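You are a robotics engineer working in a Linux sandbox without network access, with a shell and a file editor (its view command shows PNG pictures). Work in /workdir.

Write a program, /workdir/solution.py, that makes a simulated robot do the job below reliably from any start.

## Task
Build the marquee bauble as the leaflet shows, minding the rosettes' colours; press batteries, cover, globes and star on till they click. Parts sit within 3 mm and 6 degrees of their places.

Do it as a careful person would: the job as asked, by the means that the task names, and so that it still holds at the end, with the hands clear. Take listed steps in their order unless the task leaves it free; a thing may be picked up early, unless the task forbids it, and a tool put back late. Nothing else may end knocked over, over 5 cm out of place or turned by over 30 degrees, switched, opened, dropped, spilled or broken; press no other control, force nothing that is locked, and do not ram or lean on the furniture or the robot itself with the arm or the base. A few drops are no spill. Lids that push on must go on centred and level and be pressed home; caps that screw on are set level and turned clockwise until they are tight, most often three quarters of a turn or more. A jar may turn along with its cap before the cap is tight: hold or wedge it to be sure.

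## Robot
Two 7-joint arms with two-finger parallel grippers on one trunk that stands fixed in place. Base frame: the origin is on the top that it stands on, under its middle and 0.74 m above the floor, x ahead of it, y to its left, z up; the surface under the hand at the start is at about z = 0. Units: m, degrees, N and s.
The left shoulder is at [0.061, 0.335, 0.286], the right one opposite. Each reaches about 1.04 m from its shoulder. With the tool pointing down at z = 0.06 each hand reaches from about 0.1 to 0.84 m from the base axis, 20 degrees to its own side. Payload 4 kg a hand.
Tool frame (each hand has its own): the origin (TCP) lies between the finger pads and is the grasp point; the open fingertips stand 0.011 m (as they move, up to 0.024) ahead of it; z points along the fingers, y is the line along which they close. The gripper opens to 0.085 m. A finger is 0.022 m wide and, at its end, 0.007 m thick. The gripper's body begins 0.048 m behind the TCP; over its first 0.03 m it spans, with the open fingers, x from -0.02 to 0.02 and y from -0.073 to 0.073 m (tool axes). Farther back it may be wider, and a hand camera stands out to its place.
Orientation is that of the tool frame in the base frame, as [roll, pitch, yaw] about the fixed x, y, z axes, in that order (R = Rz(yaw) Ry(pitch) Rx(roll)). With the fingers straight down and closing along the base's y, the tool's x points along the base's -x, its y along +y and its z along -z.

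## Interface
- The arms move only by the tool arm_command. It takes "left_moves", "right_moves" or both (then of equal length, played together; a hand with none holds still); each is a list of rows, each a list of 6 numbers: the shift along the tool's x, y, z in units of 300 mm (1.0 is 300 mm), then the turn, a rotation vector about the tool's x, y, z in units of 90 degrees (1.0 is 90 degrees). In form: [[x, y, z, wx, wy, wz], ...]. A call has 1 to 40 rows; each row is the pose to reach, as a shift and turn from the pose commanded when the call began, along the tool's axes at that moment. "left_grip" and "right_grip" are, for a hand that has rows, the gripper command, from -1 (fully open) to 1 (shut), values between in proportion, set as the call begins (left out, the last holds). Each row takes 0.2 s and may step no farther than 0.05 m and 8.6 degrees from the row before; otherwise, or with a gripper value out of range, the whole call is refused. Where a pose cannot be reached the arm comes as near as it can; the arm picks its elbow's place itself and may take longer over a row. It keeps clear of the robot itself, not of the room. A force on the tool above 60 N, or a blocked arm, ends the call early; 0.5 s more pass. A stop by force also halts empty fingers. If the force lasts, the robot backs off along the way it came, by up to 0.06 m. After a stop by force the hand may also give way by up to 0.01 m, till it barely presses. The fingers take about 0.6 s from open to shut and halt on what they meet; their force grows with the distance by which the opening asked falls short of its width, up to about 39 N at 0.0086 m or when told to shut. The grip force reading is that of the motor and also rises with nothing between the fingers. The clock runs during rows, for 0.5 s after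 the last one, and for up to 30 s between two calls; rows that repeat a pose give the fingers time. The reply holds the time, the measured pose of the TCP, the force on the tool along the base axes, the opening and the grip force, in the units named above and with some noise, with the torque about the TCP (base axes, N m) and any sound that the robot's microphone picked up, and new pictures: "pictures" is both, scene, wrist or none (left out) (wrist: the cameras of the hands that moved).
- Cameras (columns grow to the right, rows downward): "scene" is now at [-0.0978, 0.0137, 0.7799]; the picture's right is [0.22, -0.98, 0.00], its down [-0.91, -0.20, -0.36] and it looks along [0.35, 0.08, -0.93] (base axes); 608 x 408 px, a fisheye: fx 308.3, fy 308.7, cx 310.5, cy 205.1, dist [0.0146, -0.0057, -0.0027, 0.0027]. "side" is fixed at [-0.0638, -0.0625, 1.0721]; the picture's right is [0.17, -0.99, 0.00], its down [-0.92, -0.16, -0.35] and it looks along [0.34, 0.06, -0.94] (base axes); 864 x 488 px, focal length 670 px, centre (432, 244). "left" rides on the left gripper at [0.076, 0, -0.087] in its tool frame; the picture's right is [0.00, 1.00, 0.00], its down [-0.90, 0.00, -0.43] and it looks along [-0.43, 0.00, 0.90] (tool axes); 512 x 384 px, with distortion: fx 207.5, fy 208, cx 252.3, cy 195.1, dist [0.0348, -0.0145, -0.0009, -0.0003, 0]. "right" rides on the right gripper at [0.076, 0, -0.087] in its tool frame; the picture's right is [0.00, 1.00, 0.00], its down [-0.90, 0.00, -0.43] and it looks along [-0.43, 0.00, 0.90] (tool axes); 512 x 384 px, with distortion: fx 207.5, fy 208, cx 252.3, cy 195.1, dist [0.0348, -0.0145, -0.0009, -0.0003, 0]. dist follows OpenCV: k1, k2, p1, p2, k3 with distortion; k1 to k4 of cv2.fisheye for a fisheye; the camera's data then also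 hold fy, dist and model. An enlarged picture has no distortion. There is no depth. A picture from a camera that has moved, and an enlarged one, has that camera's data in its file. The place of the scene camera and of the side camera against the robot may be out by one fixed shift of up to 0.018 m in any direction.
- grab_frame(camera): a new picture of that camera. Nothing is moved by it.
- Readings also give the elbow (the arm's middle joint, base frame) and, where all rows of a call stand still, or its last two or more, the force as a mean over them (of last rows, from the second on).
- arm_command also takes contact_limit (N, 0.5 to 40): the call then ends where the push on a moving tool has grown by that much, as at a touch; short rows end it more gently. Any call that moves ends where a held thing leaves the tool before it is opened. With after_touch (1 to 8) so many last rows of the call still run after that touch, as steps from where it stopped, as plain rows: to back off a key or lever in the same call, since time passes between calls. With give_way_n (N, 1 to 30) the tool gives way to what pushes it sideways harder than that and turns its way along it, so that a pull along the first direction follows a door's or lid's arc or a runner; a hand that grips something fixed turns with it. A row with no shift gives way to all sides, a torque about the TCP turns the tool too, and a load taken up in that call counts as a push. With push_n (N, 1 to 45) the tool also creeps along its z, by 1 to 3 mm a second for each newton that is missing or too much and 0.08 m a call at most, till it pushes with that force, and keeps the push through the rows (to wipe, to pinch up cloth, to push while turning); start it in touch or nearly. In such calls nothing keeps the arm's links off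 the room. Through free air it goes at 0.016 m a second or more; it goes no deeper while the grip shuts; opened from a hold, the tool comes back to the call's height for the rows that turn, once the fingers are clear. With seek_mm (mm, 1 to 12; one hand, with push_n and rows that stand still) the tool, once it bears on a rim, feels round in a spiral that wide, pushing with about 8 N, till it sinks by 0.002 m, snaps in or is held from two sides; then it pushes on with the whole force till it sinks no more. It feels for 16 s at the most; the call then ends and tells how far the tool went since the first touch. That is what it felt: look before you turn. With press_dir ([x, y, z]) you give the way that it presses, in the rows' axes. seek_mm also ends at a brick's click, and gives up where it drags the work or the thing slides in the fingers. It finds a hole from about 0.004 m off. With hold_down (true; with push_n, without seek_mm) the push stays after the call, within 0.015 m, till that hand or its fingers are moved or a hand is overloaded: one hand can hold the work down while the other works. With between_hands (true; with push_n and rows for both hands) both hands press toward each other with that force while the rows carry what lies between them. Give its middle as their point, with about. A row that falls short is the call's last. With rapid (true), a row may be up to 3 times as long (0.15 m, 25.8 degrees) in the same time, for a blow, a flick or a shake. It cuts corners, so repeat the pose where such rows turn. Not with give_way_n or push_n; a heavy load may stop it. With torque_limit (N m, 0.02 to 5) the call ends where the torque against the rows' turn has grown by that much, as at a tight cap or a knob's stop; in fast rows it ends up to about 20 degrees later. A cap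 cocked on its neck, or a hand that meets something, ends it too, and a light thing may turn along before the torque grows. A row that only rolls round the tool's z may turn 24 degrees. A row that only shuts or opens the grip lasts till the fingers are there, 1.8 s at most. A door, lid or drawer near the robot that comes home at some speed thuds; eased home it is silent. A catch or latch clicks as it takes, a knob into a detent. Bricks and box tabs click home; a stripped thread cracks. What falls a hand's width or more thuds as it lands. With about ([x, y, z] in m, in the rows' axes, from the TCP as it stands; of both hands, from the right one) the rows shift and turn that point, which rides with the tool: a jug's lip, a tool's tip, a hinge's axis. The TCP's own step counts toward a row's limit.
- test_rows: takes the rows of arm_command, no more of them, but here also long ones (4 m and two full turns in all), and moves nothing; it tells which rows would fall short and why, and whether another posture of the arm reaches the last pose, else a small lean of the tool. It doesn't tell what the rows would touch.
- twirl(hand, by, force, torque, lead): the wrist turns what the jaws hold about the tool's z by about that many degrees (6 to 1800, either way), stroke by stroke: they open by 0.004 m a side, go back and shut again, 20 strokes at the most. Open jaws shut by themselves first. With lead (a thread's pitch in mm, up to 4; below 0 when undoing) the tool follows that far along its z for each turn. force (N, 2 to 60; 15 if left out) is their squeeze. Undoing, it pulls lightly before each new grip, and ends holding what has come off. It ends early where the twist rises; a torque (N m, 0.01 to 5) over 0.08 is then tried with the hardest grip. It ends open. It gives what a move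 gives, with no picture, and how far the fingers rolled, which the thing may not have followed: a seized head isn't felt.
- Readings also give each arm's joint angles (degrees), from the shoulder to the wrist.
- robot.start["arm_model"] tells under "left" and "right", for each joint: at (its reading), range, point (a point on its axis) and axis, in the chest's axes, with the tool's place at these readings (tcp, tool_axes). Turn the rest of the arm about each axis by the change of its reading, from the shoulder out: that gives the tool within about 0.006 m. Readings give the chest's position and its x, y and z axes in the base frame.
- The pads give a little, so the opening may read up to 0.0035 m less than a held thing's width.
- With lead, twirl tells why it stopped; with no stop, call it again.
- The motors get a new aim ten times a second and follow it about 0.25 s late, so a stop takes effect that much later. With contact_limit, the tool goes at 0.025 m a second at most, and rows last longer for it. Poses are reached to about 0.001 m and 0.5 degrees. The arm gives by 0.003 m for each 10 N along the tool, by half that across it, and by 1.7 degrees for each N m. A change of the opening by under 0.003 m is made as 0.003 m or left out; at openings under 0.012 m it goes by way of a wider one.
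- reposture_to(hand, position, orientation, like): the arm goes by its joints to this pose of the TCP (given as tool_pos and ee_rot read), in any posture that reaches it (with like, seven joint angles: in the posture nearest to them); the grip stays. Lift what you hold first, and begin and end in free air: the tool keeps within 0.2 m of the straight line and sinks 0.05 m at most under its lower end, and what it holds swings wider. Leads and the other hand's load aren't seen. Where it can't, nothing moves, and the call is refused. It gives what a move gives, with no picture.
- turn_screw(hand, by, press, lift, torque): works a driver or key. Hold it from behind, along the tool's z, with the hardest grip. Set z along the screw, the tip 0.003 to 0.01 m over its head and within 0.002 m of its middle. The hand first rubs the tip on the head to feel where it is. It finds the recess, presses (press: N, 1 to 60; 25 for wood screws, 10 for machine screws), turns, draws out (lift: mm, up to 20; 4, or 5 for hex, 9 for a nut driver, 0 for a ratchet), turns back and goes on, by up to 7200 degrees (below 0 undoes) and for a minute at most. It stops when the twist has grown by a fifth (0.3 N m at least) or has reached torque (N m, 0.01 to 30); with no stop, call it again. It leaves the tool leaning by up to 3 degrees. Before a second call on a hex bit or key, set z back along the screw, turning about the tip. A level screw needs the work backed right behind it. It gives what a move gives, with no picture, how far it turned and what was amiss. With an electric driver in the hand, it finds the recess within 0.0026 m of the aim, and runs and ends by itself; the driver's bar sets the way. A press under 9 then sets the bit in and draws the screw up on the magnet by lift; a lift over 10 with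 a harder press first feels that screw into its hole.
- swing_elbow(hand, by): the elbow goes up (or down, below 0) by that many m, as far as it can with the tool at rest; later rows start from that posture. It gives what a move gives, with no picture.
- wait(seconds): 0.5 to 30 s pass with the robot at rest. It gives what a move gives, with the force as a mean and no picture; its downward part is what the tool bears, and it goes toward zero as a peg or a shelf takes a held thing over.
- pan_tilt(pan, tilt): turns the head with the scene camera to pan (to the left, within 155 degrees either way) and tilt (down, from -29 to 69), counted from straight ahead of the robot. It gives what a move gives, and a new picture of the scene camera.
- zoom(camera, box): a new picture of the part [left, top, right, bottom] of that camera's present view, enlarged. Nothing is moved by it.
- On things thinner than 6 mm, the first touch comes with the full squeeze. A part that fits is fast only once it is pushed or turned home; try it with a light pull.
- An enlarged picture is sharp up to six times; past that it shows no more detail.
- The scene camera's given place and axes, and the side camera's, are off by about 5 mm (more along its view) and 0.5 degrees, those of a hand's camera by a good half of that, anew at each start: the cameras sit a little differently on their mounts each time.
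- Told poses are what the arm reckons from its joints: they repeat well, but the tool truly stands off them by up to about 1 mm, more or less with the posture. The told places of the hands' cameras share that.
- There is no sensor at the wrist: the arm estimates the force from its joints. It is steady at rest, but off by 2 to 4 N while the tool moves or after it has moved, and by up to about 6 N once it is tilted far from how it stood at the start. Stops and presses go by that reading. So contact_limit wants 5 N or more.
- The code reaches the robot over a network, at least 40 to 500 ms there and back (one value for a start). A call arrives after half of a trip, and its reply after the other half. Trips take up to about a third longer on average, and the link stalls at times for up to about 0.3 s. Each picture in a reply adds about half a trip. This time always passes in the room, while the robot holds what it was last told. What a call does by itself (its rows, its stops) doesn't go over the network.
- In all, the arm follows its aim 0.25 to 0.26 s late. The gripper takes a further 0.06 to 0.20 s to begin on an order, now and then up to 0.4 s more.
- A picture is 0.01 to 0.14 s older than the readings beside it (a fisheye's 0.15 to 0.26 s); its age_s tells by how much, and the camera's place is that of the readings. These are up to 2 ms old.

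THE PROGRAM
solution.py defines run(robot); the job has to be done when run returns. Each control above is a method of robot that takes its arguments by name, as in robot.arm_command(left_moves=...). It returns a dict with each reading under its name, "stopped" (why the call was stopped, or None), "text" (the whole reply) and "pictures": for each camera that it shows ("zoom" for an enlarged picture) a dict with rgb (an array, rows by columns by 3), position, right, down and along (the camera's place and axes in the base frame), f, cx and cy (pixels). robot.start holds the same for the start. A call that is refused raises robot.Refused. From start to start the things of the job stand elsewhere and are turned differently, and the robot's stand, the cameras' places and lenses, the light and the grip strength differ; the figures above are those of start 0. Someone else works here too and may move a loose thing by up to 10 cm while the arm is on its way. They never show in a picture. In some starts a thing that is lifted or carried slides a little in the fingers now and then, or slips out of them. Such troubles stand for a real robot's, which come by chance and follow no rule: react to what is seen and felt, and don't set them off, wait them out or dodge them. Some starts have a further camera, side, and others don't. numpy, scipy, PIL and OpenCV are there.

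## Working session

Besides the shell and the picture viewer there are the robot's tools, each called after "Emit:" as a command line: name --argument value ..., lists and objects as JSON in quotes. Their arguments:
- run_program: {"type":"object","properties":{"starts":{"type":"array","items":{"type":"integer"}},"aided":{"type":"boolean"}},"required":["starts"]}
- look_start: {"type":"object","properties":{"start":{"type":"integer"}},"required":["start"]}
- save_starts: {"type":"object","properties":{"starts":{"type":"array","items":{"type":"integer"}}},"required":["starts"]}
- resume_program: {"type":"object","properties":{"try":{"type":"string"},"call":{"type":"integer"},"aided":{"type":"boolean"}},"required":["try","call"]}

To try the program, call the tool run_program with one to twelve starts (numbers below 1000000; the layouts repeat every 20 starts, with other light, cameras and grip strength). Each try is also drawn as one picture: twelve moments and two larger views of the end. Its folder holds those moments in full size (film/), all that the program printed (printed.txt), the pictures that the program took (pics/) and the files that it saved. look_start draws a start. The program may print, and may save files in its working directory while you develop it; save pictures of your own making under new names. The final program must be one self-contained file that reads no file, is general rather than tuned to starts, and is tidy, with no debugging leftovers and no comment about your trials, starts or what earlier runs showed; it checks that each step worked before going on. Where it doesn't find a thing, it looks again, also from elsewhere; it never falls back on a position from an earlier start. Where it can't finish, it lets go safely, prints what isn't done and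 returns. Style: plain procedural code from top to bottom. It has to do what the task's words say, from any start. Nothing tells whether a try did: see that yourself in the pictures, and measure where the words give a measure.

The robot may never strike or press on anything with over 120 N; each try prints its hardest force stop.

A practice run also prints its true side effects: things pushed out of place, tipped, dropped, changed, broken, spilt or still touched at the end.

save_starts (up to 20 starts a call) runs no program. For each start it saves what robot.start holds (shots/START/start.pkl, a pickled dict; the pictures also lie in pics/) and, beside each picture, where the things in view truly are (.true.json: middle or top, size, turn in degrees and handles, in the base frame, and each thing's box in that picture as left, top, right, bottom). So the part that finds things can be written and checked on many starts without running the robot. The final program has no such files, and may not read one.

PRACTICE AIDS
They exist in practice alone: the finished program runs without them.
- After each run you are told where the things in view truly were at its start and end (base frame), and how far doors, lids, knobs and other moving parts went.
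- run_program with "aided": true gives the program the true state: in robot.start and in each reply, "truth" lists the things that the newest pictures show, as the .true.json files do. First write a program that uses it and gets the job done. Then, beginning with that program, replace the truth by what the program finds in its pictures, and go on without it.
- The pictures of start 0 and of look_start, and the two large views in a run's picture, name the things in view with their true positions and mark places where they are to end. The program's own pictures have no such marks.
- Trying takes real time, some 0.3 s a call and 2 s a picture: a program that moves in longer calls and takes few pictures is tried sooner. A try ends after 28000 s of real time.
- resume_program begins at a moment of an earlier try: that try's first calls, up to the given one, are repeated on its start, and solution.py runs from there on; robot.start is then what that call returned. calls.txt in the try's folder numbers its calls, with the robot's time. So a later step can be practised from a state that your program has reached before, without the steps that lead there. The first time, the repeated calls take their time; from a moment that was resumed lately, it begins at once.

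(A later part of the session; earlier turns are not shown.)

Emit:
run_program --starts '[0,2,5,15]' --aided true

```text
start 0: the program ran to its end; ended at 1504 s after 1091 calls; force stops 0; side effects: none; picture: runs/013_start0/film.png
truly, at the start (base frame, m): plaid insert middle [0.44, 0.363, 0.019], turned -140.0 degrees; paper rosette middle [0.477, -0.19, 0.016], turned -90.0 degrees; paper rosette middle [0.402, -0.265, 0.016], turned -90.0 degrees; paper rosette middle [0.477, -0.34, 0.016], turned -90.0 degrees; paper rosette middle [0.402, -0.34, 0.016], turned -90.0 degrees; paper rosette middle [0.477, -0.265, 0.016], turned -90.0 degrees; paper rosette middle [0.402, -0.19, 0.016], turned -90.0 degrees; light globe middle [0.368, -0.142, 0.019], turned 1.0 degrees; light globe middle [0.435, -0.438, 0.013], turned -112.0 degrees; light globe middle [0.252, -0.144, 0.019], turned -176.0 degrees; light globe middle [0.311, -0.408, 0.019], turned 171.0 degrees; light globe middle [0.302, -0.343, 0.019], turned -144.0 degrees; light globe middle [0.316, -0.195, 0.019], turned -78.0 degrees; glitter star middle [0.136, 0.206, 0.007], turned -148.0 degrees; battery middle [0.273, 0.32, 0.013], turned -90.0 degrees; battery middle [0.273, 0.23, 0.013], turned -90.0 degrees
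truly, at the end (base frame, m): plaid insert middle [0.341, -0.015, 0.029], turned 91.0 degrees; paper rosette middle [0.342, -0.075, 0.024], turned -71.0 degrees; paper rosette middle [0.287, 0.012, 0.024], turned -40.0 degrees; paper rosette middle [0.29, -0.048, 0.024], turned -39.0 degrees; paper rosette middle [0.339, 0.045, 0.024], turned -41.0 degrees; paper rosette middle [0.393, -0.044, 0.024], turned -56.0 degrees; paper rosette middle [0.391, 0.016, 0.024], turned -72.0 degrees; light globe middle [0.393, -0.044, 0.043], turned -78.0 degrees; light globe middle [0.362, -0.156, 0.022], turned 58.0 degrees; light globe middle [0.288, 0.013, 0.043], turned -150.0 degrees; light globe middle [0.289, -0.047, 0.043], turned 20.0 degrees; light globe middle [0.342, -0.076, 0.043], turned -37.0 degrees; light globe middle [0.392, 0.016, 0.043], turned -69.0 degrees; glitter star middle [0.136, 0.206, 0.007], turned -148.0 degrees; battery middle [0.455, -0.013, 0.023], turned -89.0 degrees; battery middle [0.48, -0.012, 0.023], turned -89.0 degrees
Not done: globe, star
t=1504 calls=1091 pics=203 cpu=208

start 2: the program ran to its end; ended at 939 s after 743 calls; force stops 0; side effects: none; picture: runs/013_start2/film.png
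truly, at the start (base frame, m): plaid insert middle [0.407, 0.211, 0.023], turned -90.0 degrees; paper rosette middle [0.477, -0.29, 0.016], turned -90.0 degrees; paper rosette middle [0.402, -0.365, 0.016], turned -90.0 degrees; paper rosette middle [0.477, -0.44, 0.016], turned -90.0 degrees; paper rosette middle [0.402, -0.44, 0.016], turned -90.0 degrees; paper rosette middle [0.477, -0.365, 0.016], turned -90.0 degrees; paper rosette middle [0.402, -0.29, 0.016], turned -90.0 degrees; light globe middle [0.252, -0.274, 0.019], turned -174.0 degrees; light globe middle [0.275, -0.399, 0.019], turned 3.0 degrees; light globe middle [0.415, -0.509, 0.019], turned 22.0 degrees; light globe middle [0.24, -0.327, 0.019], turned 68.0 degrees; light globe middle [0.31, -0.532, 0.012], turned -97.0 degrees; light globe middle [0.249, -0.471, 0.019], turned 142.0 degrees; glitter star middle [0.147, 0.132, 0.007], turned 96.0 degrees; battery middle [0.273, 0.22, 0.013], turned -90.0 degrees; battery middle [0.273, 0.13, 0.013], turned -90.0 degrees
truly, at the end (base frame, m): plaid insert middle [0.345, -0.116, 0.029], turned -90.0 degrees; paper rosette middle [0.345, -0.056, 0.024], turned -59.0 degrees; paper rosette middle [0.396, -0.147, 0.024], turned -56.0 degrees; paper rosette middle [0.293, -0.145, 0.024], turned -30.0 degrees; paper rosette middle [0.345, -0.175, 0.024], turned -48.0 degrees; paper rosette middle [0.293, -0.085, 0.024], turned -32.0 degrees; paper rosette middle [0.398, -0.085, 0.024], turned -59.0 degrees; light globe middle [0.397, -0.086, 0.043], turned -80.0 degrees; light globe middle [0.472, -0.222, 0.018], turned 128.0 degrees; light globe middle [0.429, -0.529, 0.012], turned -67.0 degrees; light globe middle [0.397, -0.146, 0.043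], turned 158.0 degrees; light globe middle [0.31, -0.532, 0.012], turned -97.0 degrees; light globe middle [0.345, -0.176, 0.043], turned -80.0 degrees; glitter star middle [0.147, 0.132, 0.007], turned 96.0 degrees; battery middle [0.459, -0.116, 0.023], turned -90.0 degrees; battery middle [0.485, -0.116, 0.023], turned -90.0 degrees
Not done: globe, globe, globe, star
t=939 calls=743 pics=106 cpu=99

start 5: the program ran to its end; ended at 803 s after 567 calls; force stops 0; side effects: none; picture: runs/013_start5/film.png
truly, at the start (base frame, m): plaid insert middle [0.442, 0.269, 0.018], turned 60.0 degrees; paper rosette middle [0.477, -0.29, 0.016], turned -90.0 degrees; paper rosette middle [0.402, -0.365, 0.016], turned -90.0 degrees; paper rosette middle [0.477, -0.44, 0.016], turned -90.0 degrees; paper rosette middle [0.402, -0.44, 0.016], turned -90.0 degrees; paper rosette middle [0.477, -0.365, 0.016], turned -90.0 degrees; paper rosette middle [0.402, -0.29, 0.016], turned -90.0 degrees; light globe middle [0.542, -0.418, 0.012], turned 18.0 degrees; light globe middle [0.566, -0.506, 0.012], turned -50.0 degrees; light globe middle [0.249, -0.251, 0.018], turned -161.0 degrees; light globe middle [0.311, -0.354, 0.019], turned -1.0 degrees; light globe middle [0.22, -0.39, 0.012], turned 158.0 degrees; light globe middle [0.314, -0.255, 0.018], turned -49.0 degrees; glitter star middle [0.196, -0.036, 0.007], turned 136.0 degrees; battery middle [0.273, 0.22, 0.013], turned -90.0 degrees; battery middle [0.273, 0.13, 0.013], turned -90.0 degrees
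truly, at the end (base frame, m): plaid insert middle [0.352, -0.117, 0.029], turned 90.0 degrees; paper rosette middle [0.35, -0.176, 0.024], turned -72.0 degrees; paper rosette middle [0.403, -0.146, 0.024], turned -62.0 degrees; paper rosette middle [0.3, -0.146, 0.024], turned -33.0 degrees; paper rosette middle [0.351, -0.057, 0.024], turned -29.0 degrees; paper rosette middle [0.299, -0.086, 0.024], turned -47.0 degrees; paper rosette middle [0.404, -0.087, 0.024], turned -60.0 degrees; light globe middle [0.543, -0.421, 0.012], turned -9.0 degrees; light globe middle [0.566, -0.506, 0.012], turned -50.0 degrees; light globe middle [0.249, -0.251, 0.018], turned -161.0 degrees; light globe middle [0.473, -0.226, 0.018], turned 127.0 degrees; light globe middle [0.22, -0.39, 0.012], turned 158.0 degrees; light globe middle [0.314, -0.255, 0.018], turned -49.0 degrees; glitter star middle [0.196, -0.036, 0.007], turned 136.0 degrees; battery middle [0.465, -0.117, 0.023], turned -90.0 degrees; battery middle [0.491, -0.117, 0.023], turned -91.0 degrees
Not done: globe, globe, globe, globe, globe, globe, star
t=802 calls=567 pics=90 cpu=86

start 15: the program ran to its end; ended at 1006 s after 759 calls; force stops 0; side effects: none; picture: runs/013_start15/film.png
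truly, at the start (base frame, m): plaid insert middle [0.418, 0.447, 0.02], turned 170.0 degrees; paper rosette middle [0.477, -0.09, 0.016], turned -90.0 degrees; paper rosette middle [0.402, -0.165, 0.016], turned -90.0 degrees; paper rosette middle [0.477, -0.24, 0.016], turned -90.0 degrees; paper rosette middle [0.402, -0.24, 0.016], turned -90.0 degrees; paper rosette middle [0.477, -0.165, 0.016], turned -90.0 degrees; paper rosette middle [0.402, -0.09, 0.016], turned -90.0 degrees; light globe middle [0.218, 0.028, 0.012], turned 131.0 degrees; light globe middle [0.345, -0.075, 0.018], turned -174.0 degrees; light globe middle [0.351, -0.273, 0.018], turned -18.0 degrees; light globe middle [0.541, -0.282, 0.013], turned -40.0 degrees; light globe middle [0.278, -0.212, 0.018], turned 17.0 degrees; light globe middle [0.274, -0.284, 0.018], turned 101.0 degrees; glitter star middle [0.172, 0.368, 0.007], turned -148.0 degrees; battery middle [0.273, 0.42, 0.013], turned -90.0 degrees; battery middle [0.273, 0.33, 0.013], turned -90.0 degrees
truly, at the end (base frame, m): plaid insert middle [0.352, 0.087, 0.029], turned 90.0 degrees; paper rosette middle [0.353, 0.146, 0.024], turned -58.0 degrees; paper rosette middle [0.404, 0.058, 0.024], turned -63.0 degrees; paper rosette middle [0.404, 0.118, 0.024], turned -47.0 degrees; paper rosette middle [0.352, 0.028, 0.024], turned -58.0 degrees; paper rosette middle [0.3, 0.117, 0.024], turned -48.0 degrees; paper rosette middle [0.3, 0.057, 0.024], turned -75.0 degrees; light globe middle [0.218, 0.028, 0.012], turned 131.0 degrees; light globe middle [0.3, 0.057, 0.043], turned -124.0 degrees; light globe middle [0.404, 0.057, 0.043], turned -9.0 degrees; light globe middle [0.3, 0.117, 0.043], turned -6.0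 degrees; light globe middle [0.404, 0.117, 0.043], turned -10.0 degrees; light globe middle [0.352, 0.027, 0.043], turned 68.0 degrees; glitter star middle [0.172, 0.368, 0.007], turned -148.0 degrees; battery middle [0.466, 0.088, 0.023], turned -90.0 degrees; battery middle [0.492, 0.088, 0.024], turned -90.0 degrees
ot, hand, poses[:count], width, **options)["stopped"]:
       ~~~~^^^^^^^^^^^^^^^^^^^^^^^^^^^^^^^^^^^^^^^^^^^^^^
  File "solution.py", line 197, in play
    reply = robot.arm_command(**{hand + "_moves": as_rows(start, poses)}, **options)
  File "solution.py", line 1388, in g
    _n[0]+=1; r=getattr(s.r,k)(**a)
                ~~~~~~~~~~~~~~^^^^^
           ~~~~~~~~~~~~^^
Refused: row 5 steps farther than a row can; nothing moved

t=1005 calls=759 pics=135 cpu=124
```

```bash
cd /workdir; ls runs | tail -6; wc runs/013_start*/log.txt; cut -c1-200 runs/013_start15/log.txt | head -150
```

```text
011_start2
012_start2
013_start0
013_start15
013_start2
013_start5
   733   7562  51747 runs/013_start0/log.txt
   576   5715  39957 runs/013_start15/log.txt
   496   5308  35603 runs/013_start2/log.txt
   377   4009  26929 runs/013_start5/log.txt
  2182  22594 154236 total
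[6 t6] find_tray  -> True [356.2  95.2   0. ]y0.1l[-0.  0.] 
[8 t12] sight_posts  -> pic8 [353.   84.5   0. ]y-0.0l[-0. -0.] q0.53 
[14 t21] calibrate left -> True [351.9  84.3   0. ]y-0.0l[-0. -0.] [-0.2  0.7  2.9 -0.  -0.  -0. ] q0.96 
[17 t29] sight_posts  -> pic17 [351.6  87.3   0. ]y0.4l[0. 0.] q0.45 
[23 t38] calibrate right -> True [352.1  84.5   0. ]y-0.2l[ 0. -0.] [-2.2 -0.3 -3.   0.  -0.2  0. ] q0.97 cpu2
[23 t38] survey 
[27 t43] build_in battery [139.5   0.   29.5]y-90.0l[0. 0.]
[27 t43]  pick_up battery [271.4 330.7  13.1]y90.3l[-0.   0.1] False
[28 t43]   plan_grasp  -> (left,[274.9 330.8  33.3]y-89.7l[10.   0.2],0.0283,14.3)  
[30 t61]   refit  -> ([273.2 329.6  14.5]y89.8l[-0.2 -0.6],1) (pic30) 
[30 t61]   inspect  -> ([273.2 329.6  14.5]y89.8l[-0.2 -0.6],pic30)  
[31 t61]   plan_grasp  -> (left,[276.8 329.3  34.7]y-90.1l[10.  -0.7],0.0283,14.3)  
[33 t64]   refit  -> ([273.1 329.5  14.2]y89.9l[-0.1  0. ],0.959) (pic30,pic33) 
[34 t64]   plan_grasp  -> (left,[276.6 329.5  34.3]y-90.1l[10.  0.],0.0283,14.3)  
[38 t70]   feel  -> -0.274 l err[-0.2  0.2] at [276.4 329.7  34.1]y-89.9l[10.2 -0.1] F[-1.7  0.6  0. ] o28.7 q7 112 
[39 t71]   set_grip  -> None ask 5.3 o14.5 f22.9 
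[41 t74]  pick_up  -> True  
[41 t74]  set_in [139.5   0.   29.5]y-90.0l[0. 0.]
[42 t74]   sight_held  -> pic42 q0.95 n1 in [-0.5  0.  20.9] now [273.1 330.2 104.3]y90.2l[-0.1  0.2] 
[42 t74]   read_direction  -> None [273.1 330.2 104.3]y-89.8l[-0.1  0.2] 
[45 t77]   sight_seat  -> False [352.1  84.5   0. ]y-0.2l[ 0. -0.] q0.48 pic[45] 
[49 t81]   find_tray  -> True [352.3  84.5   0. ]y0.1l[-0.  0.] 
[51 t87]   sight_seat  -> False [352.3  84.5   0. ]y0.1l[-0.  0.] q0.53 pic[51] 
[51 t87]   put_down [276.4 329.7  34.1]y-89.9l[10.2 -0.1]
[54 t94]    feel  -> 0.46 l err[-0.4 -0.8] at [276.  328.9  34.1]y-89.6l[10.2 -0.1] F[-0.3  1.8 -1.2] o14.5 q7 113 
[55 t95]    set_grip  -> None ask 30.3 o30.4 f0.0 
[56 t96]  set_in  -> False  
[56 t96]  pick_up battery [272.3 329.5  13.5]y-89.5l[-0.1  0.1] True
[57 t96]   plan_grasp  -> (left,[275.8 329.6  33.7]y-89.5l[10.   0.2],0.0283,14.3)  
[59 t98]   refit  -> ([272.3 328.8  13.7]y-89.5l[-0.1  0.2],0.961) (pic59) 
[60 t98]   plan_grasp  -> (left,[275.9 328.9  33.8]y-89.5l[10.   0.3],0.0283,14.3)  
[64 t104]   feel  -> -0.053 l err[0.5 0.1] at [276.4 329.   33.7]y-89.5l[9.8 0.4] F[-2.6  1.8 -0.8] o27.3 q7 114 
[65 t106]   set_grip  -> None ask 5.3 o14.5 f26.0 
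[67 t108]  pick_up  -> True  
[67 t108]  set_in [139.5   0.   29.5]y-90.0l[0. 0.]
[68 t108]   sight_held  -> pic68 q0.95 n1 in [-0.6 -0.  20.4] now [272.8 329.  104.8]y-89.4l[-0.1  0.3] 
[68 t108]   read_direction  -> None [272.8 329.  104.8]y-89.4l[-0.1  0.3] 
[71 t111]   sight_seat  -> False [352.3  84.5   0. ]y0.1l[-0.  0.] q0.54 pic[71] 
[75 t115]   find_tray  -> True [352.3  84.4   0. ]y0.1l[-0.  0.] 
[77 t121]   sight_seat  -> False [352.3  84.4   0. ]y0.1l[-0.  0.] q0.54 pic[77] 
[77 t121]   put_down [276.4 329.   33.7]y-89.5l[9.8 0.4]
[80 t128]    feel  -> 0.308 l err[ 0.2 -0.4] at [276.6 328.6  33.5]y-89.9l[9.6 0.6] F[-1.1  4.5 -1.4] o14.5 q7 115 
[81 t129]    set_grip  -> None ask 30.3 o30.4 f0.1 
[82 t130]  set_in  -> False  
[82 t130]  pick_up battery [273.2 328.9  13.3]y-89.7l[-0.3  0.6] True
[83 t130]   plan_grasp  -> (left,[276.8 329.2  33.5]y-89.8l[10.   0.7],0.0283,14.3)  
[85 t132]   refit  -> ([272.4 328.1  14.1]y-89.8l[-0.3  0.8],0.961) (pic85) 
[86 t132]   plan_grasp  -> (left,[276.  328.4  34.3]y-89.9l[10.   0.8],0.0283,14.3)  
[90 t138]   feel  -> -0.0981 l err[-0.1 -0.2] at [275.9 328.2  34.2]y-89.9l[10.   1.1] F[-1.2  0.7  0.6] o27.3 q7 118 
[91 t140]   set_grip  -> None ask 5.3 o14.5 f26.3 
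[93 t142]  pick_up  -> True  
[93 t142]  set_in [139.5   0.   29.5]y-90.0l[0. 0.]
[94 t142]   sight_held  -> pic94 q0.92 n1 in [-0.7 -0.1 20.7] now [273.2 327.8 104.2]y-89.7l[-0.3  0.9] 
[94 t142]   read_direction  -> None [273.2 327.8 104.2]y-89.7l[-0.3  0.9] 
[97 t145]   sight_seat  -> False [352.3  84.4   0. ]y0.1l[-0.  0.] q0.54 pic[97] 
[101 t149]   find_tray  -> True [352.3  84.5   0. ]y0.1l[-0.  0.] 
[103 t155]   sight_seat  -> False [352.3  84.5   0. ]y0.1l[-0.  0.] q0.54 pic[103] 
[103 t155]   put_down [275.9 328.2  34.2]y-89.9l[10.   1.1]
[106 t162]    feel  -> 0.493 l err[-0.6 -0.5] at [275.3 327.7  34.2]y-90.0l[10.   1.1] F[-1.   3.   0.5] o14.5 q7 117 
[107 t163]    set_grip  -> None ask 30.3 o30.4 f0.0 
[108 t164]  set_in  -> False  
[108 t164]  pick_up battery [271.8 328.   13.8]y-89.8l[-0.3  0.9] True
[109 t164]   plan_grasp  -> (left,[275.3 328.4  34. ]y-89.9l[10.   0.9],0.0283,14.3)  
[111 t166]   refit  -> ([271.9 327.8  13.8]y-89.8l[-0.2  0.6],0.961) (pic111) 
[112 t166]   plan_grasp  -> (left,[275.4 328.   33.9]y-89.8l[10.   0.6],0.0283,14.3)  
[116 t172]   feel  -> 0.536 l err[ 0.1 -0.5] at [275.5 327.5  34.5]y-89.4l[10.1  0.6] F[-2.9  1.1  0.2] o27.3 q7 116 
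[117 t173]   set_grip  -> None ask 5.3 o14.5 f26.1 
[119 t176]  pick_up  -> True  
[119 t176]  set_in [139.5   0.   29.5]y-90.0l[0. 0.]
[120 t176]   sight_held  -> pic120 q0.93 n1 in [-1.1 -0.3 21.5] now [272.9 328.5 103.9]y-89.1l[-0.2  0.7] 
[120 t176]   read_direction  -> None [272.9 328.5 103.9]y-89.1l[-0.2  0.7] 
[123 t179]   sight_seat  -> False [352.3  84.5   0. ]y0.1l[-0.  0.] q0.48 pic[123] 
[127 t183]   find_tray  -> True [352.3  84.4   0. ]y0.1l[-0.  0.] 
[129 t188]   sight_seat  -> False [352.3  84.4   0. ]y0.1l[-0.  0.] q0.53 pic[129] 
[129 t188]   put_down [275.5 327.5  34.5]y-89.4l[10.1  0.6]
[132 t196]    feel  -> 0.404 l err[-0.1  0. ] at [275.4 327.5  34.4]y-89.6l[9.9 0.9] F[-0.2  3.3  0.9] o14.5 q7 116 
[133 t197]    set_grip  -> None ask 30.3 o30.4 f0.1 
[134 t198]  set_in  -> False  
[134 t198]  pick_up battery [272.  328.3  13.2]y-89.2l[-0.4  0.9] True
[135 t198]   plan_grasp  -> (left,[275.5 328.6  33.4]y-89.3l[10.   1.1],0.0283,14.3)  
[137 t200]   refit  -> ([271.4 327.9  13.7]y-89.3l[-0.4  0.4],0.961) (pic137) 
[138 t200]   plan_grasp  -> (left,[275.  328.   33.9]y-89.4l[10.   0.5],0.0283,14.3)  
[142 t206]   feel  -> 0.25 l err[-0.2  0.1] at [274.8 328.1  34.2]y-89.4l[10.2  0.5] F[-0.8  1.4  2. ] o27.3 q7 115 
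[143 t207]   set_grip  -> None ask 5.3 o14.5 f26.5 
[145 t210]  pick_up  -> True  
[145 t210]  set_in [139.5   0.   29.5]y-90.0l[0. 0.]
[146 t210]   sight_held  -> pic146 q0.95 n1 in [-0.8 -0.  21.1] now [271.3 328.6 103.8]y-89.2l[-0.4  0.6] 
[146 t210]   read_direction  -> None [271.3 328.6 103.8]y-89.2l[-0.4  0.6] 
[149 t213]   sight_seat  -> True [352.2  84.8   0. ]y-0.0l[-0.  0.] q0.62 pic[149] 
[152 t216]   sight_held  -> pic152 q1.00 n1 in [-0.6 -0.1 21. ] now [489.7  83.1  49.7]y-89.7l[-10.3   0. ] 
[155 t221]   feel  -> 6.56 l err[0.2 0.1] at [491.7  84.2  51.1]y-90.8l[ 0.3 -0.6] F[-2.   2.9  1. ] o14.5 q7 78 
[156 t222]   set_grip  -> None ask 19.3 o19.1 f0.0 
[157 t223]   press left [491.7  85.   37.3]
[159 t226]    set_grip  -> None ask 0.0 o0.0 f21.8 
[162 t228]      ~ {} [491.5  84.9  58.8] F [-2.2  2.2 -0.8] heard: snap stopped in row 5 (left hand): the force on the tool changed by as much
[162 t230]    feel  -> 7.53 l err[-0.2 -0.1] at [491.5  84.9  58.8]y-90.8l[ 0.3 -0.1] F[-2.2  2.2 -0.8] o0.0 q7 78 
[163 t231]   press  -> True  
[163 t231]  set_in  -> True  
[163 t231] build_in  -> True  
[163 t231] build_in battery [114.1   0.   29.5]y-90.0l[0. 0.]
[163 t231]  pick_up battery [271.3 421.2  13. ]y89.5l[-0.   0.1] False
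[164 t231]   plan_grasp  -> (left,[273.1 421.2  33.4]y-90.5l[5.  0.1],0.0283,14.3)  
[166 t234]   refit  -> ([273.4 419.5  13.5]y90.1l[0.3 0.7],0.897) (pic166) 
[166 t234]   inspect  -> ([273.4 419.5  13.5]y90.1l[0.3 0.7],pic166)  
[167 t234]   plan_grasp  -> (left,[275.2 419.8  33.9]y-89.9l[5.  0.7],0.0283,14.3)  
[169 t236]   refit  -> ([273.2 419.5  14.6]y90.0l[0.1 1.4],0.833) (pic166,pic169) 
[170 t236]   plan_grasp  -> (left,[275. 420.  35.]y-90.1l[5.  1.4],0.0283,14.3)  
[174 t242]   feel  -> 0.233 l err[0.6 0.4] at [275.6 420.4  35.2]y-90.0l[5.  1.1] F[-1.   2.3 -1.5] o28.1 q7 139 
[175 t244]   set_grip  -> None ask 5.3 o14.5 f22.5 
[177 t246]  pick_up  -> True  
[177 t246]  set_in [114.1   0.   29.5]y-90.0l[0. 0.]
[178 t246]   sight_held  -> pic178 q0.81 n1 in [-0.2  0.  21.3] now [273.6 419.5 104.2]y90.2l[0.1 1.8] 
[178 t246]   read_direction  -> None [273.6 419.5 104.2]y-89.8l[0.1 1.8] 
[181 t250]   sight_seat  -> True [353.7  85.    0. ]y-0.1l[-0.  0.] q0.65 pic[181] 
[184 t253]   sight_held  -> pic184 q1.00 n1 in [ 0.2 -0.  21. ] now [466.5  83.2  50.3]y-90.4l[-4.8 -0.4] 
[187 t257]   feel  -> 6.07 l err[0.  0.2] at [467.8  85.   50.6]y-90.6l[-0.2 -0.2] F[-0.5  4.2  0.7] o14.5 q7 76 
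[188 t259]   set_grip  -> None ask 19.3 o19.7 f0.1 
[189 t260]   press left [467.9  84.9  36.8]
[191 t262]    set_grip  -> None ask 0.0 o0.0 f23.5 
[194 t266]    feel  -> 8.64 l err[ 0.4 -0.3] at [468.3  84.6  59.4]y-90.6l[-0.1 -0.3] F[ 0.3  1.1 -0.8] o0.0 q7 75 
[195 t266]      ~ {'push_n': 12} [468.4  84.6  54.2] F [-2.6  5.5 11.3] heard: snap 
[197 t270]   press  -> True  
[197 t270]  set_in  -> True  
[197 t270] build_in  -> True  
[197 t270] survey 
[202 t275] build_in cover [126.8   0.   35.5]y0.0l[0. 0.]
[202 t275]  pick_up cover [405.7 270.4  14.3]y112.8l[-0.9 -0.3] False
[203 t275]   plan_grasp  -> (left,[405.3 270.2  40.8]y-67.2l[-0.9 -0.3],0.0281,14.1)  
[205 t290]   refit  -> ([410.  271.   11.4]y112.7l[-0.   0.2],0.991) (pic205) 
[205 t290]   inspect  -> ([410.  271.   11.4]y112.7l[-0.   0.2],pic205)  
[206 t290]   plan_grasp  -> (left,[410.  271.1  37.9]y-67.3l[-0.   0.2],0.0281,14.1)  
[208 t292]   refit  -> ([409.9 271.1  10.3]y112.7l[-0.2  0.8],0.995) (pic205,pic208) 
[209 t292]   plan_grasp  -> (left,[409.8 271.5  36.8]y-67.3l[-0.2  0.8],0.0281,14.1)  
[213 t299]   feel  -> 0.181 l err[-0.2  0.1] at [409.6 271.6  37. ]y-67.0l[-0.4  0.9] F[-2.   2.3 -0.8] o28.1 q7 85 
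[214 t300]   set_grip  -> None ask 5.1 o13.9 f21.4 
[216 t303]  pick_up  -> True  
[216 t303]  set_in [126.8   0.   35.5]y0.0l[0. 0.]
[219 t305]   sight_seat  -> True [352.4  84.4   0. ]y-0.2l[-0.  0.] q0.62 pic[219] 
[222 t309]   sight_held  -> pic222 q0.76 n2 in [-1.6  0.2 28.3] now [477.8  83.9  54.1]y-179.7l[ 0.  -0.2] 
[225 t313]   feel  -> 6.89 l err[-0.1 -0.3] at [480.5  83.9  64.7]y-0.2l[-0.5  0. ] F[-2.9  0.   0.6] o13.9 q7 20 
[226 t315]   set_grip  -> None ask 19.1 o19.1 f0.0 
[227 t316]   press left [479.2  83.7  46.4]
[229 t318]    set_grip  -> None ask 0.0 o0.0 f23.0 
[232 t322]    feel  -> 11.2 l err[ 0.8 -0.1] at [480.   83.6  71.6]y-0.1l[0.3 0.2] F[-0.6  3.3  0.5] o0.0 q7 19 
[233 t322]      ~ {'push_n': 12} [480.   83.5  71.3] F [-2.1  4.1 13.2] None 
[234 t324]      ~ {'push_n': 20} [479.7  83.9  70.4] F [-5.8  4.3 21.8] heard: snap 
[236 t328]   press  -> True  
[236 t328]  set_in  -> True  
[236 t328] build_in  -> True  
[236 t328] survey 
```

View /workdir/runs/013_start0/film.png

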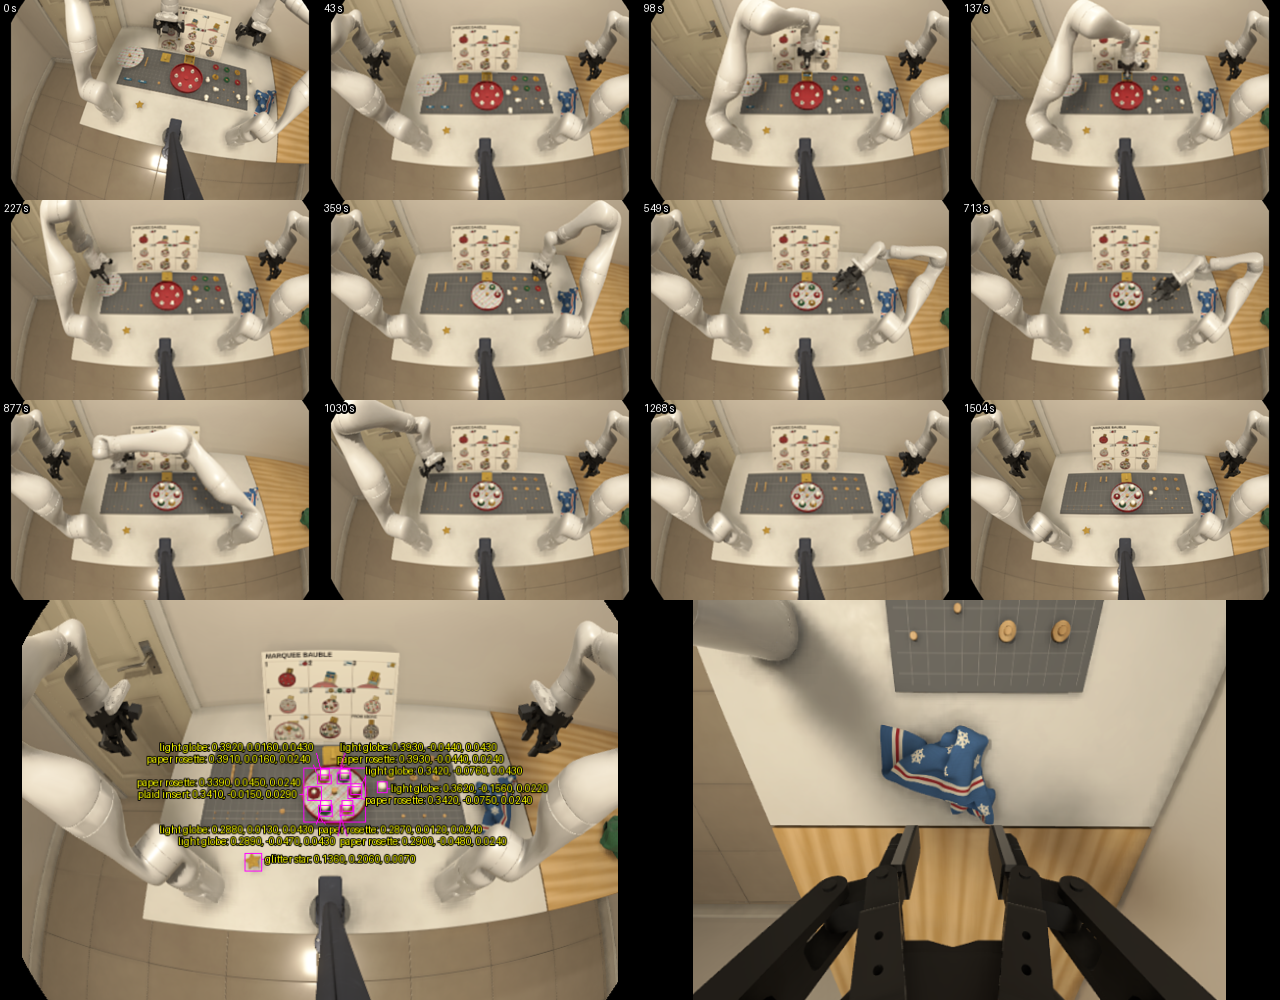

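```bash
cd /workdir; for s in 0 2 5 15; do echo == $s; grep -E "sight_seat" runs/013_start$s/log.txt | awk '{printf "%s:%s:%s ", $1,$5,$(NF-1)}'; echo; done; n=$(grep -n "build_in globe" runs/013_start5/log.txt | head -1 | cut -d: -f1); tail -n +$n runs/013_start5/log.txt | grep -v "plan_grasp  -> (" | cut -c1-170
```

```text
== 0
[45:True:q0.92 [80:True:q0.68 [118:True:q0.72 [157:True:q0.77 [188:True:q1.00 [216:True:q1.00 [243:True:q1.00 [270:True:q1.00 [297:True:q1.00 [324:True:q1.00 [375:True:q1.00 [428:True:q1.00 [481:True:q0.98 [559:True:q0.87 [592:True:q1.00 [649:True:q1.00 [812:True:q1.00 [869:False:q0.18 [892:False:q0.11 [917:False:q0.13 [940:False:q0.16 [963:False:q0.12 [987:False:q0.10 [1010:False:q0.12 [1033:False:q0.12 [1056:False:q0.12 [1080:False:q0.14 
== 2
[46:True:q0.61 [81:True:q0.85 [121:True:q0.56 [162:True:q0.76 [193:True:q1.00 [220:True:q1.00 [247:True:q1.00 [274:True:q1.00 [301:True:q1.00 [328:True:q1.00 [378:True:q1.00 [457:True:q0.93 [511:True:q1.00 
== 5
[47:True:q0.77 [83:True:q0.83 [122:True:q0.57 [161:True:q0.88 [192:True:q1.00 [220:True:q1.00 [247:True:q1.00 [274:True:q1.00 [302:True:q1.00 [329:True:q1.00 
== 15
[45:False:q0.48 [51:False:q0.53 [71:False:q0.54 [77:False:q0.54 [97:False:q0.54 [103:False:q0.54 [123:False:q0.48 [129:False:q0.53 [149:True:q0.62 [181:True:q0.65 [219:True:q0.62 [258:True:q0.67 [289:True:q1.00 [316:True:q1.00 [343:True:q1.00 [370:True:q1.00 [397:True:q1.00 [424:True:q1.00 [474:True:q1.00 [528:True:q1.00 [590:True:q1.00 [643:True:q0.87 [732:True:q1.00 
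[343 t493] build_in globe [52. 30. 47.]y0.0l[0. 0.]
[343 t493]  pick_up globe [ 307.4 -356.6   17.2]y167.4l[-77.2   7.1] False
[344 t493]     ~test_rows: left hand (row 19: the arm would meet the other arm; short by 0.028 m and 0.0 degrees; no 
[348 t508]   refit  -> ([ 307.5 -359.1   19.7]y9.0l[-93.9  -4.9],0.944) (pic348) 
[348 t508]   refit  -> ([ 347.8 -324.3   17.9]y64.2l[-88.9  14.5],0.483) (pic348) 
[348 t508]   refit  -> ([ 272.6 -349.1   18.3]y-80.5l[ 6.9 94.8],0.521) (pic348) 
[348 t508]   inspect  -> ([ 307.5 -359.1   19.7]y9.0l[-93.9  -4.9],pic348)  cpu3
[349 t508]     ~test_rows: left hand (row 2: the arm would meet the other arm; short by 0.005 m and 1.0 degrees; no c
[350 t508]     ~test_rows: left hand (row 3: the arm would meet the other arm; short by 0.017 m and 7.0 degrees; no c
[351 t508]     ~test_rows: left hand (row 2: the arm would meet the other arm; short by 0.005 m and 2.0 degrees; no c
[352 t508]     ~test_rows: left hand (row 2: the arm would meet the other arm; short by 0.004 m and 1.0 degrees; no c
[353 t508]     ~test_rows: left hand (row 2: the arm would meet the other arm; short by 0.005 m and 1.0 degrees; no c
[359 t522]   refit  -> ([ 307.7 -358.7   19.3]y16.6l[-96.4  -6.3],0.861) (pic348,pic359) 
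[364 t531]   feel  -> -0.0938 r err[ 0.5 -0.2] at [ 308.5 -358.9   36.2]y3.9l[0.8 0.4] F[-0.5 -0.8  0.8] o41.6 q7 -31 
[365 t532]   set_grip  -> None ask 23.0 o24.8 f18.1 
[367 t535]  pick_up  -> True  
[367 t535]  stand_up 
[368 t535]   put_down [ 475.2 -223.9   36.4]y165.0l[-0. -0.]
[371 t542]    feel  -> 0.554 r err[1.  0.4] at [ 476.2 -223.5   36.5]y164.9l[ 0.2 -0.1] F[-0.4 -1.9  1.1] o24.8 q7 94 
[372 t544]    set_grip  -> None ask 43.0 o42.8 f0.0 
[373 t545]  pick_up globe [ 476.6 -223.7   19.6]y178.1l[ 94.2 -25.7] True
[376 t547]   refit  -> ([ 473.6 -221.8   19. ]y-5.4l[ 64.7 -17.4],1) (pic376) 
[381 t555]   refit  -> ([ 473.7 -221.8   18.8]y-4.2l[ 76.9 -20.7],0.994) (pic376,pic381) 
[386 t562]   feel  -> 0.644 r err[-0.4 -0.2] at [ 473.6 -222.1   36.4]y-15.1l[ 0.8 -0.3] F[ 0.7 -1.5  0.4] o42.8 q7 -53 
[387 t564]   set_grip  -> None ask 23.0 o24.8 f18.5 
[389 t567]  pick_up  -> True  
[389 t567]  stand_up 
[390 t567]   put_down [ 475.3 -224.2   37.1]y15.0l[-0. -0.]
[393 t573]    feel  -> -0.366 r err[-0.2 -0.4] at [ 475.1 -224.6   36.3]y15.1l[0.3 0.1] F[ 0.1 -0.5  0.5] o24.8 q7 -29 
[394 t574]    set_grip  -> None ask 43.0 o42.8 f0.0 
[395 t576]  pick_up globe [ 475.3 -224.6   18.7]y24.9l[76.3 20.6] True
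[398 t578]   refit  -> ([ 475.3 -224.    19. ]y30.4l[77.2 20. ],1) (pic398) 
[403 t585]   feel  -> -0.208 r err[ 0.4 -0.5] at [ 476.  -224.4   35.8]y14.3l[0.9 0.2] F[-0.2  0.2  0.3] o42.8 q7 -30 
[404 t586]   set_grip  -> None ask 23.0 o24.8 f18.2 
[406 t590]  pick_up  -> True  
[406 t590]  stand_up 
[407 t590]   put_down [ 475.9 -224.1   36.3]y15.0l[-0. -0.]
[410 t595]    feel  -> 0.547 r err[ 0.1 -0.5] at [ 476.  -224.6   36.4]y14.9l[-0.1 -0.1] F[ 0.4 -0.5  0.2] o24.8 q7 -30 
[411 t596]    set_grip  -> None ask 43.0 o42.8 f0.2 
[412 t598]  pick_up globe [ 475.8 -224.6   19.6]y30.1l[76.  20.5] True
[415 t600]   refit  -> ([ 475.6 -224.2   19.2]y35.3l[76.9 20.2],1) (pic415) 
[420 t608]   feel  -> -0.0457 r err[ 0.4 -0.3] at [ 476.3 -224.4   36.2]y14.8l[0.7 0.5] F[ 0.2 -0.1  1.8] o42.8 q7 -30 
[421 t609]   set_grip  -> None ask 23.0 o24.8 f18.4 
[423 t612]  pick_up  -> True  
[423 t612]  stand_up 
[424 t612]   put_down [ 476.  -224.1   36.5]y15.0l[-0. -0.]
[427 t617]    feel  -> 0.836 r err[0.3 0.1] at [ 476.3 -224.    36.8]y14.8l[0.2 0.1] F[ 0.6 -0.6  2.7] o24.8 q7 -30 
[428 t618]    set_grip  -> None ask 43.0 o42.8 f0.0 
[429 t620]  pick_up globe [ 475.9 -224.    19.8]y35.7l[76.4 20. ] True
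[432 t622]   refit  -> ([ 475.5 -223.9   19.3]y43.0l[76.9 20.3],0.988) (pic432) 
[437 t630]   feel  -> -0.466 r err[0.3 0. ] at [ 476.1 -223.8   35.8]y14.8l[0.7 0.5] F[-0.3 -0.9  0.6] o42.8 q7 -31 
[438 t631]   set_grip  -> None ask 23.0 o24.8 f18.9 
[440 t634]  pick_up  -> True  
[440 t634]  stand_up 
[441 t634]   put_down [ 476.  -224.1   36. ]y15.0l[-0. -0.]
[444 t639]    feel  -> 0.38 r err[-0.1  0.2] at [ 475.9 -223.9   35.9]y15.3l[ 0.3 -0. ] F[ 0.1 -2.  -0.3] o24.8 q7 -30 
[445 t641]    set_grip  -> None ask 43.0 o42.8 f0.0 
[446 t642]  pick_up globe [ 475.4 -223.9   19.4]y44.0l[76.3 20.7] True
[449 t644]   refit  -> ([ 475.6 -224.1   19.2]y46.5l[76.8 21.1],0.988) (pic449) 
[454 t652]   feel  -> 0.552 r err[ 0.3 -0.3] at [ 476.1 -224.3   36.8]y15.3l[1.2 0. ] F[-0.3 -1.   1.1] o42.8 q7 -29 
[455 t654]   set_grip  -> None ask 23.0 o24.8 f18.2 
[457 t657]  pick_up  -> True  
[457 t657]  stand_up 
[458 t657]   put_down [ 475.7 -224.    37.1]y15.0l[-0. -0.]
[461 t662]    feel  -> 0.34 r err[-0.3 -0.1] at [ 475.4 -224.1   36.9]y15.3l[-0.1 -0. ] F[-1.6  0.1  0.3] o24.8 q7 -30 
[462 t663]    set_grip  -> None ask 43.0 o42.8 f0.0 
[463 t665]  pick_up globe [ 475.4 -224.2   19.3]y42.5l[75.6 20.9] True
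[466 t668]   refit  -> ([ 475.5 -223.6   19.2]y44.1l[76.9 20.8],0.988) (pic466) 
[471 t675]   feel  -> -0.309 r err[0.3 0. ] at [ 476.1 -223.5   35.9]y14.9l[1.1 0.2] F[-1.5  0.1 -0.2] o42.8 q7 -30 
[472 t676]   set_grip  -> None ask 23.0 o24.8 f17.8 
[474 t679]  pick_up  -> True  
[474 t679]  stand_up 
[475 t679]   put_down [ 475.9 -224.    36.2]y15.0l[-0. -0.]
[478 t684]    feel  -> 0.586 r err[0.6 0. ] at [ 476.5 -224.    36.3]y14.8l[-0.1 -0.3] F[-0.2 -0.4  1.2] o24.8 q7 -31 
[479 t686]    set_grip  -> None ask 43.0 o42.8 f0.0 
[480 t687]  pick_up globe [ 476.2 -224.    19.6]y42.0l[75.7 20.3] True
[483 t689]   refit  -> ([ 476.1 -223.4   19.1]y42.0l[76.9 20.4],0.988) (pic483) 
[488 t696]   feel  -> -0.535 r err[0.4 0.3] at [ 476.8 -223.    35.6]y14.6l[1.  0.5] F[-0.8 -0.1  0.5] o42.8 q7 -31 
[489 t698]   set_grip  -> None ask 23.0 o24.8 f18.9 
[491 t701]  pick_up  -> True  
[491 t701]  stand_up 
[492 t701]   put_down [ 476.1 -224.1   36. ]y15.0l[-0. -0.]
[495 t706]    feel  -> 0.37 r err[ 0.1 -0.5] at [ 476.2 -224.6   35.9]y14.9l[0.3 0.2] F[0.5 0.2 1.7] o24.8 q7 -30 
[496 t708]    set_grip  -> None ask 43.0 o42.8 f0.0 
[497 t709]  pick_up globe [ 475.7 -224.7   19.4]y41.0l[76.1 20.6] True
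[500 t712]   refit  -> ([ 475.9 -224.6   19.2]y42.4l[77.1 19.7],0.988) (pic500) 
[505 t719]   feel  -> -0.115 r err[ 0.5 -0.2] at [ 476.7 -224.8   36.1]y14.3l[0.8 0.2] F[-0.1 -0.2  0.9] o42.8 q7 -31 
[506 t721]   set_grip  -> None ask 23.0 o24.8 f18.6 
[508 t724]  pick_up  -> True  
[508 t724]  stand_up 
[509 t724]   put_down [ 476.1 -224.    36.4]y15.0l[-0. -0.]
[512 t729]    feel  -> 0.857 r err[ 0.7 -0.4] at [ 476.8 -224.4   36.8]y14.9l[ 0.2 -0.3] F[-1.3 -0.6  0.3] o24.8 q7 -31 
[513 t730]    set_grip  -> None ask 43.0 o42.8 f0.0 
[514 t732]  pick_up globe [ 476.2 -224.5   19.9]y42.7l[76.3 20.3] True
[517 t734]   refit  -> ([ 475.7 -224.1   19.1]y43.9l[76.9 20.1],0.988) (pic517) 
[522 t742]   feel  -> -0.164 r err[ 0.1 -0.2] at [ 476.1 -224.2   35.9]y14.9l[1.2 0.2] F[-0.8 -1.2  1.3] o42.8 q7 -30 
[523 t743]   set_grip  -> None ask 23.0 o24.8 f18.6 
[525 t746]  pick_up  -> True  
[525 t746]  stand_up 
[526 t746]   put_down [ 475.6 -224.1   36.3]y15.0l[-0. -0.]
[529 t751]    feel  -> 0.452 r err[ 0.6 -0.1] at [ 476.2 -224.2   36.3]y14.9l[0.2 0.3] F[ 0.  -1.   0.6] o24.8 q7 -31 
[530 t752]    set_grip  -> None ask 43.0 o42.8 f0.1 
[531 t754]  pick_up globe [ 476.2 -224.3   19.5]y40.8l[76. 20.] True
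[534 t756]   refit  -> ([ 476.  -223.9   19.2]y42.1l[77.  20.3],0.988) (pic534) 
[539 t764]   feel  -> -0.239 r err[ 0.1 -0.4] at [ 476.4 -224.2   36. ]y14.8l[1.2 0.2] F[ 0.  -0.7  1.2] o42.8 q7 -30 
[540 t765]   set_grip  -> None ask 23.0 o24.8 f18.4 
[542 t768]  pick_up  -> True  
[542 t768]  stand_up 
[543 t768]   put_down [ 475.5 -224.1   36.3]y15.0l[-0. -0.]
[546 t773]    feel  -> 0.825 r err[0.9 0.2] at [ 476.4 -223.9   36.6]y15.3l[ 0.3 -0.3] F[0.3 0.4 0.6] o24.8 q7 -30 
[547 t774]    set_grip  -> None ask 43.0 o42.8 f0.0 
[548 t776]  pick_up globe [ 476.4 -223.8   19.8]y41.8l[75.9 20.7] True
[551 t778]   refit  -> ([ 476.1 -223.5   19.1]y37.6l[76.7 20.8],1) (pic551) 
[556 t786]   feel  -> -0.235 r err[0.6 0.1] at [ 476.9 -223.3   35.9]y15.2l[1.1 0.2] F[-0.9  0.3 -0.7] o42.8 q7 -30 
[557 t787]   set_grip  -> None ask 23.0 o24.8 f18.9 
[559 t790]  pick_up  -> True  
[559 t790]  stand_up 
[560 t790]   put_down [ 476.1 -224.    36.3]y15.0l[-0. -0.]
[563 t795]    feel  -> 0.589 r err[ 0.4 -0.2] at [ 476.5 -224.2   36.4]y14.7l[ 0.1 -0.2] F[0.2 1.3 2.5] o24.8 q7 -30 
[564 t796]    set_grip  -> None ask 43.0 o42.8 f0.0 
[565 t798] build_in  -> False  
```

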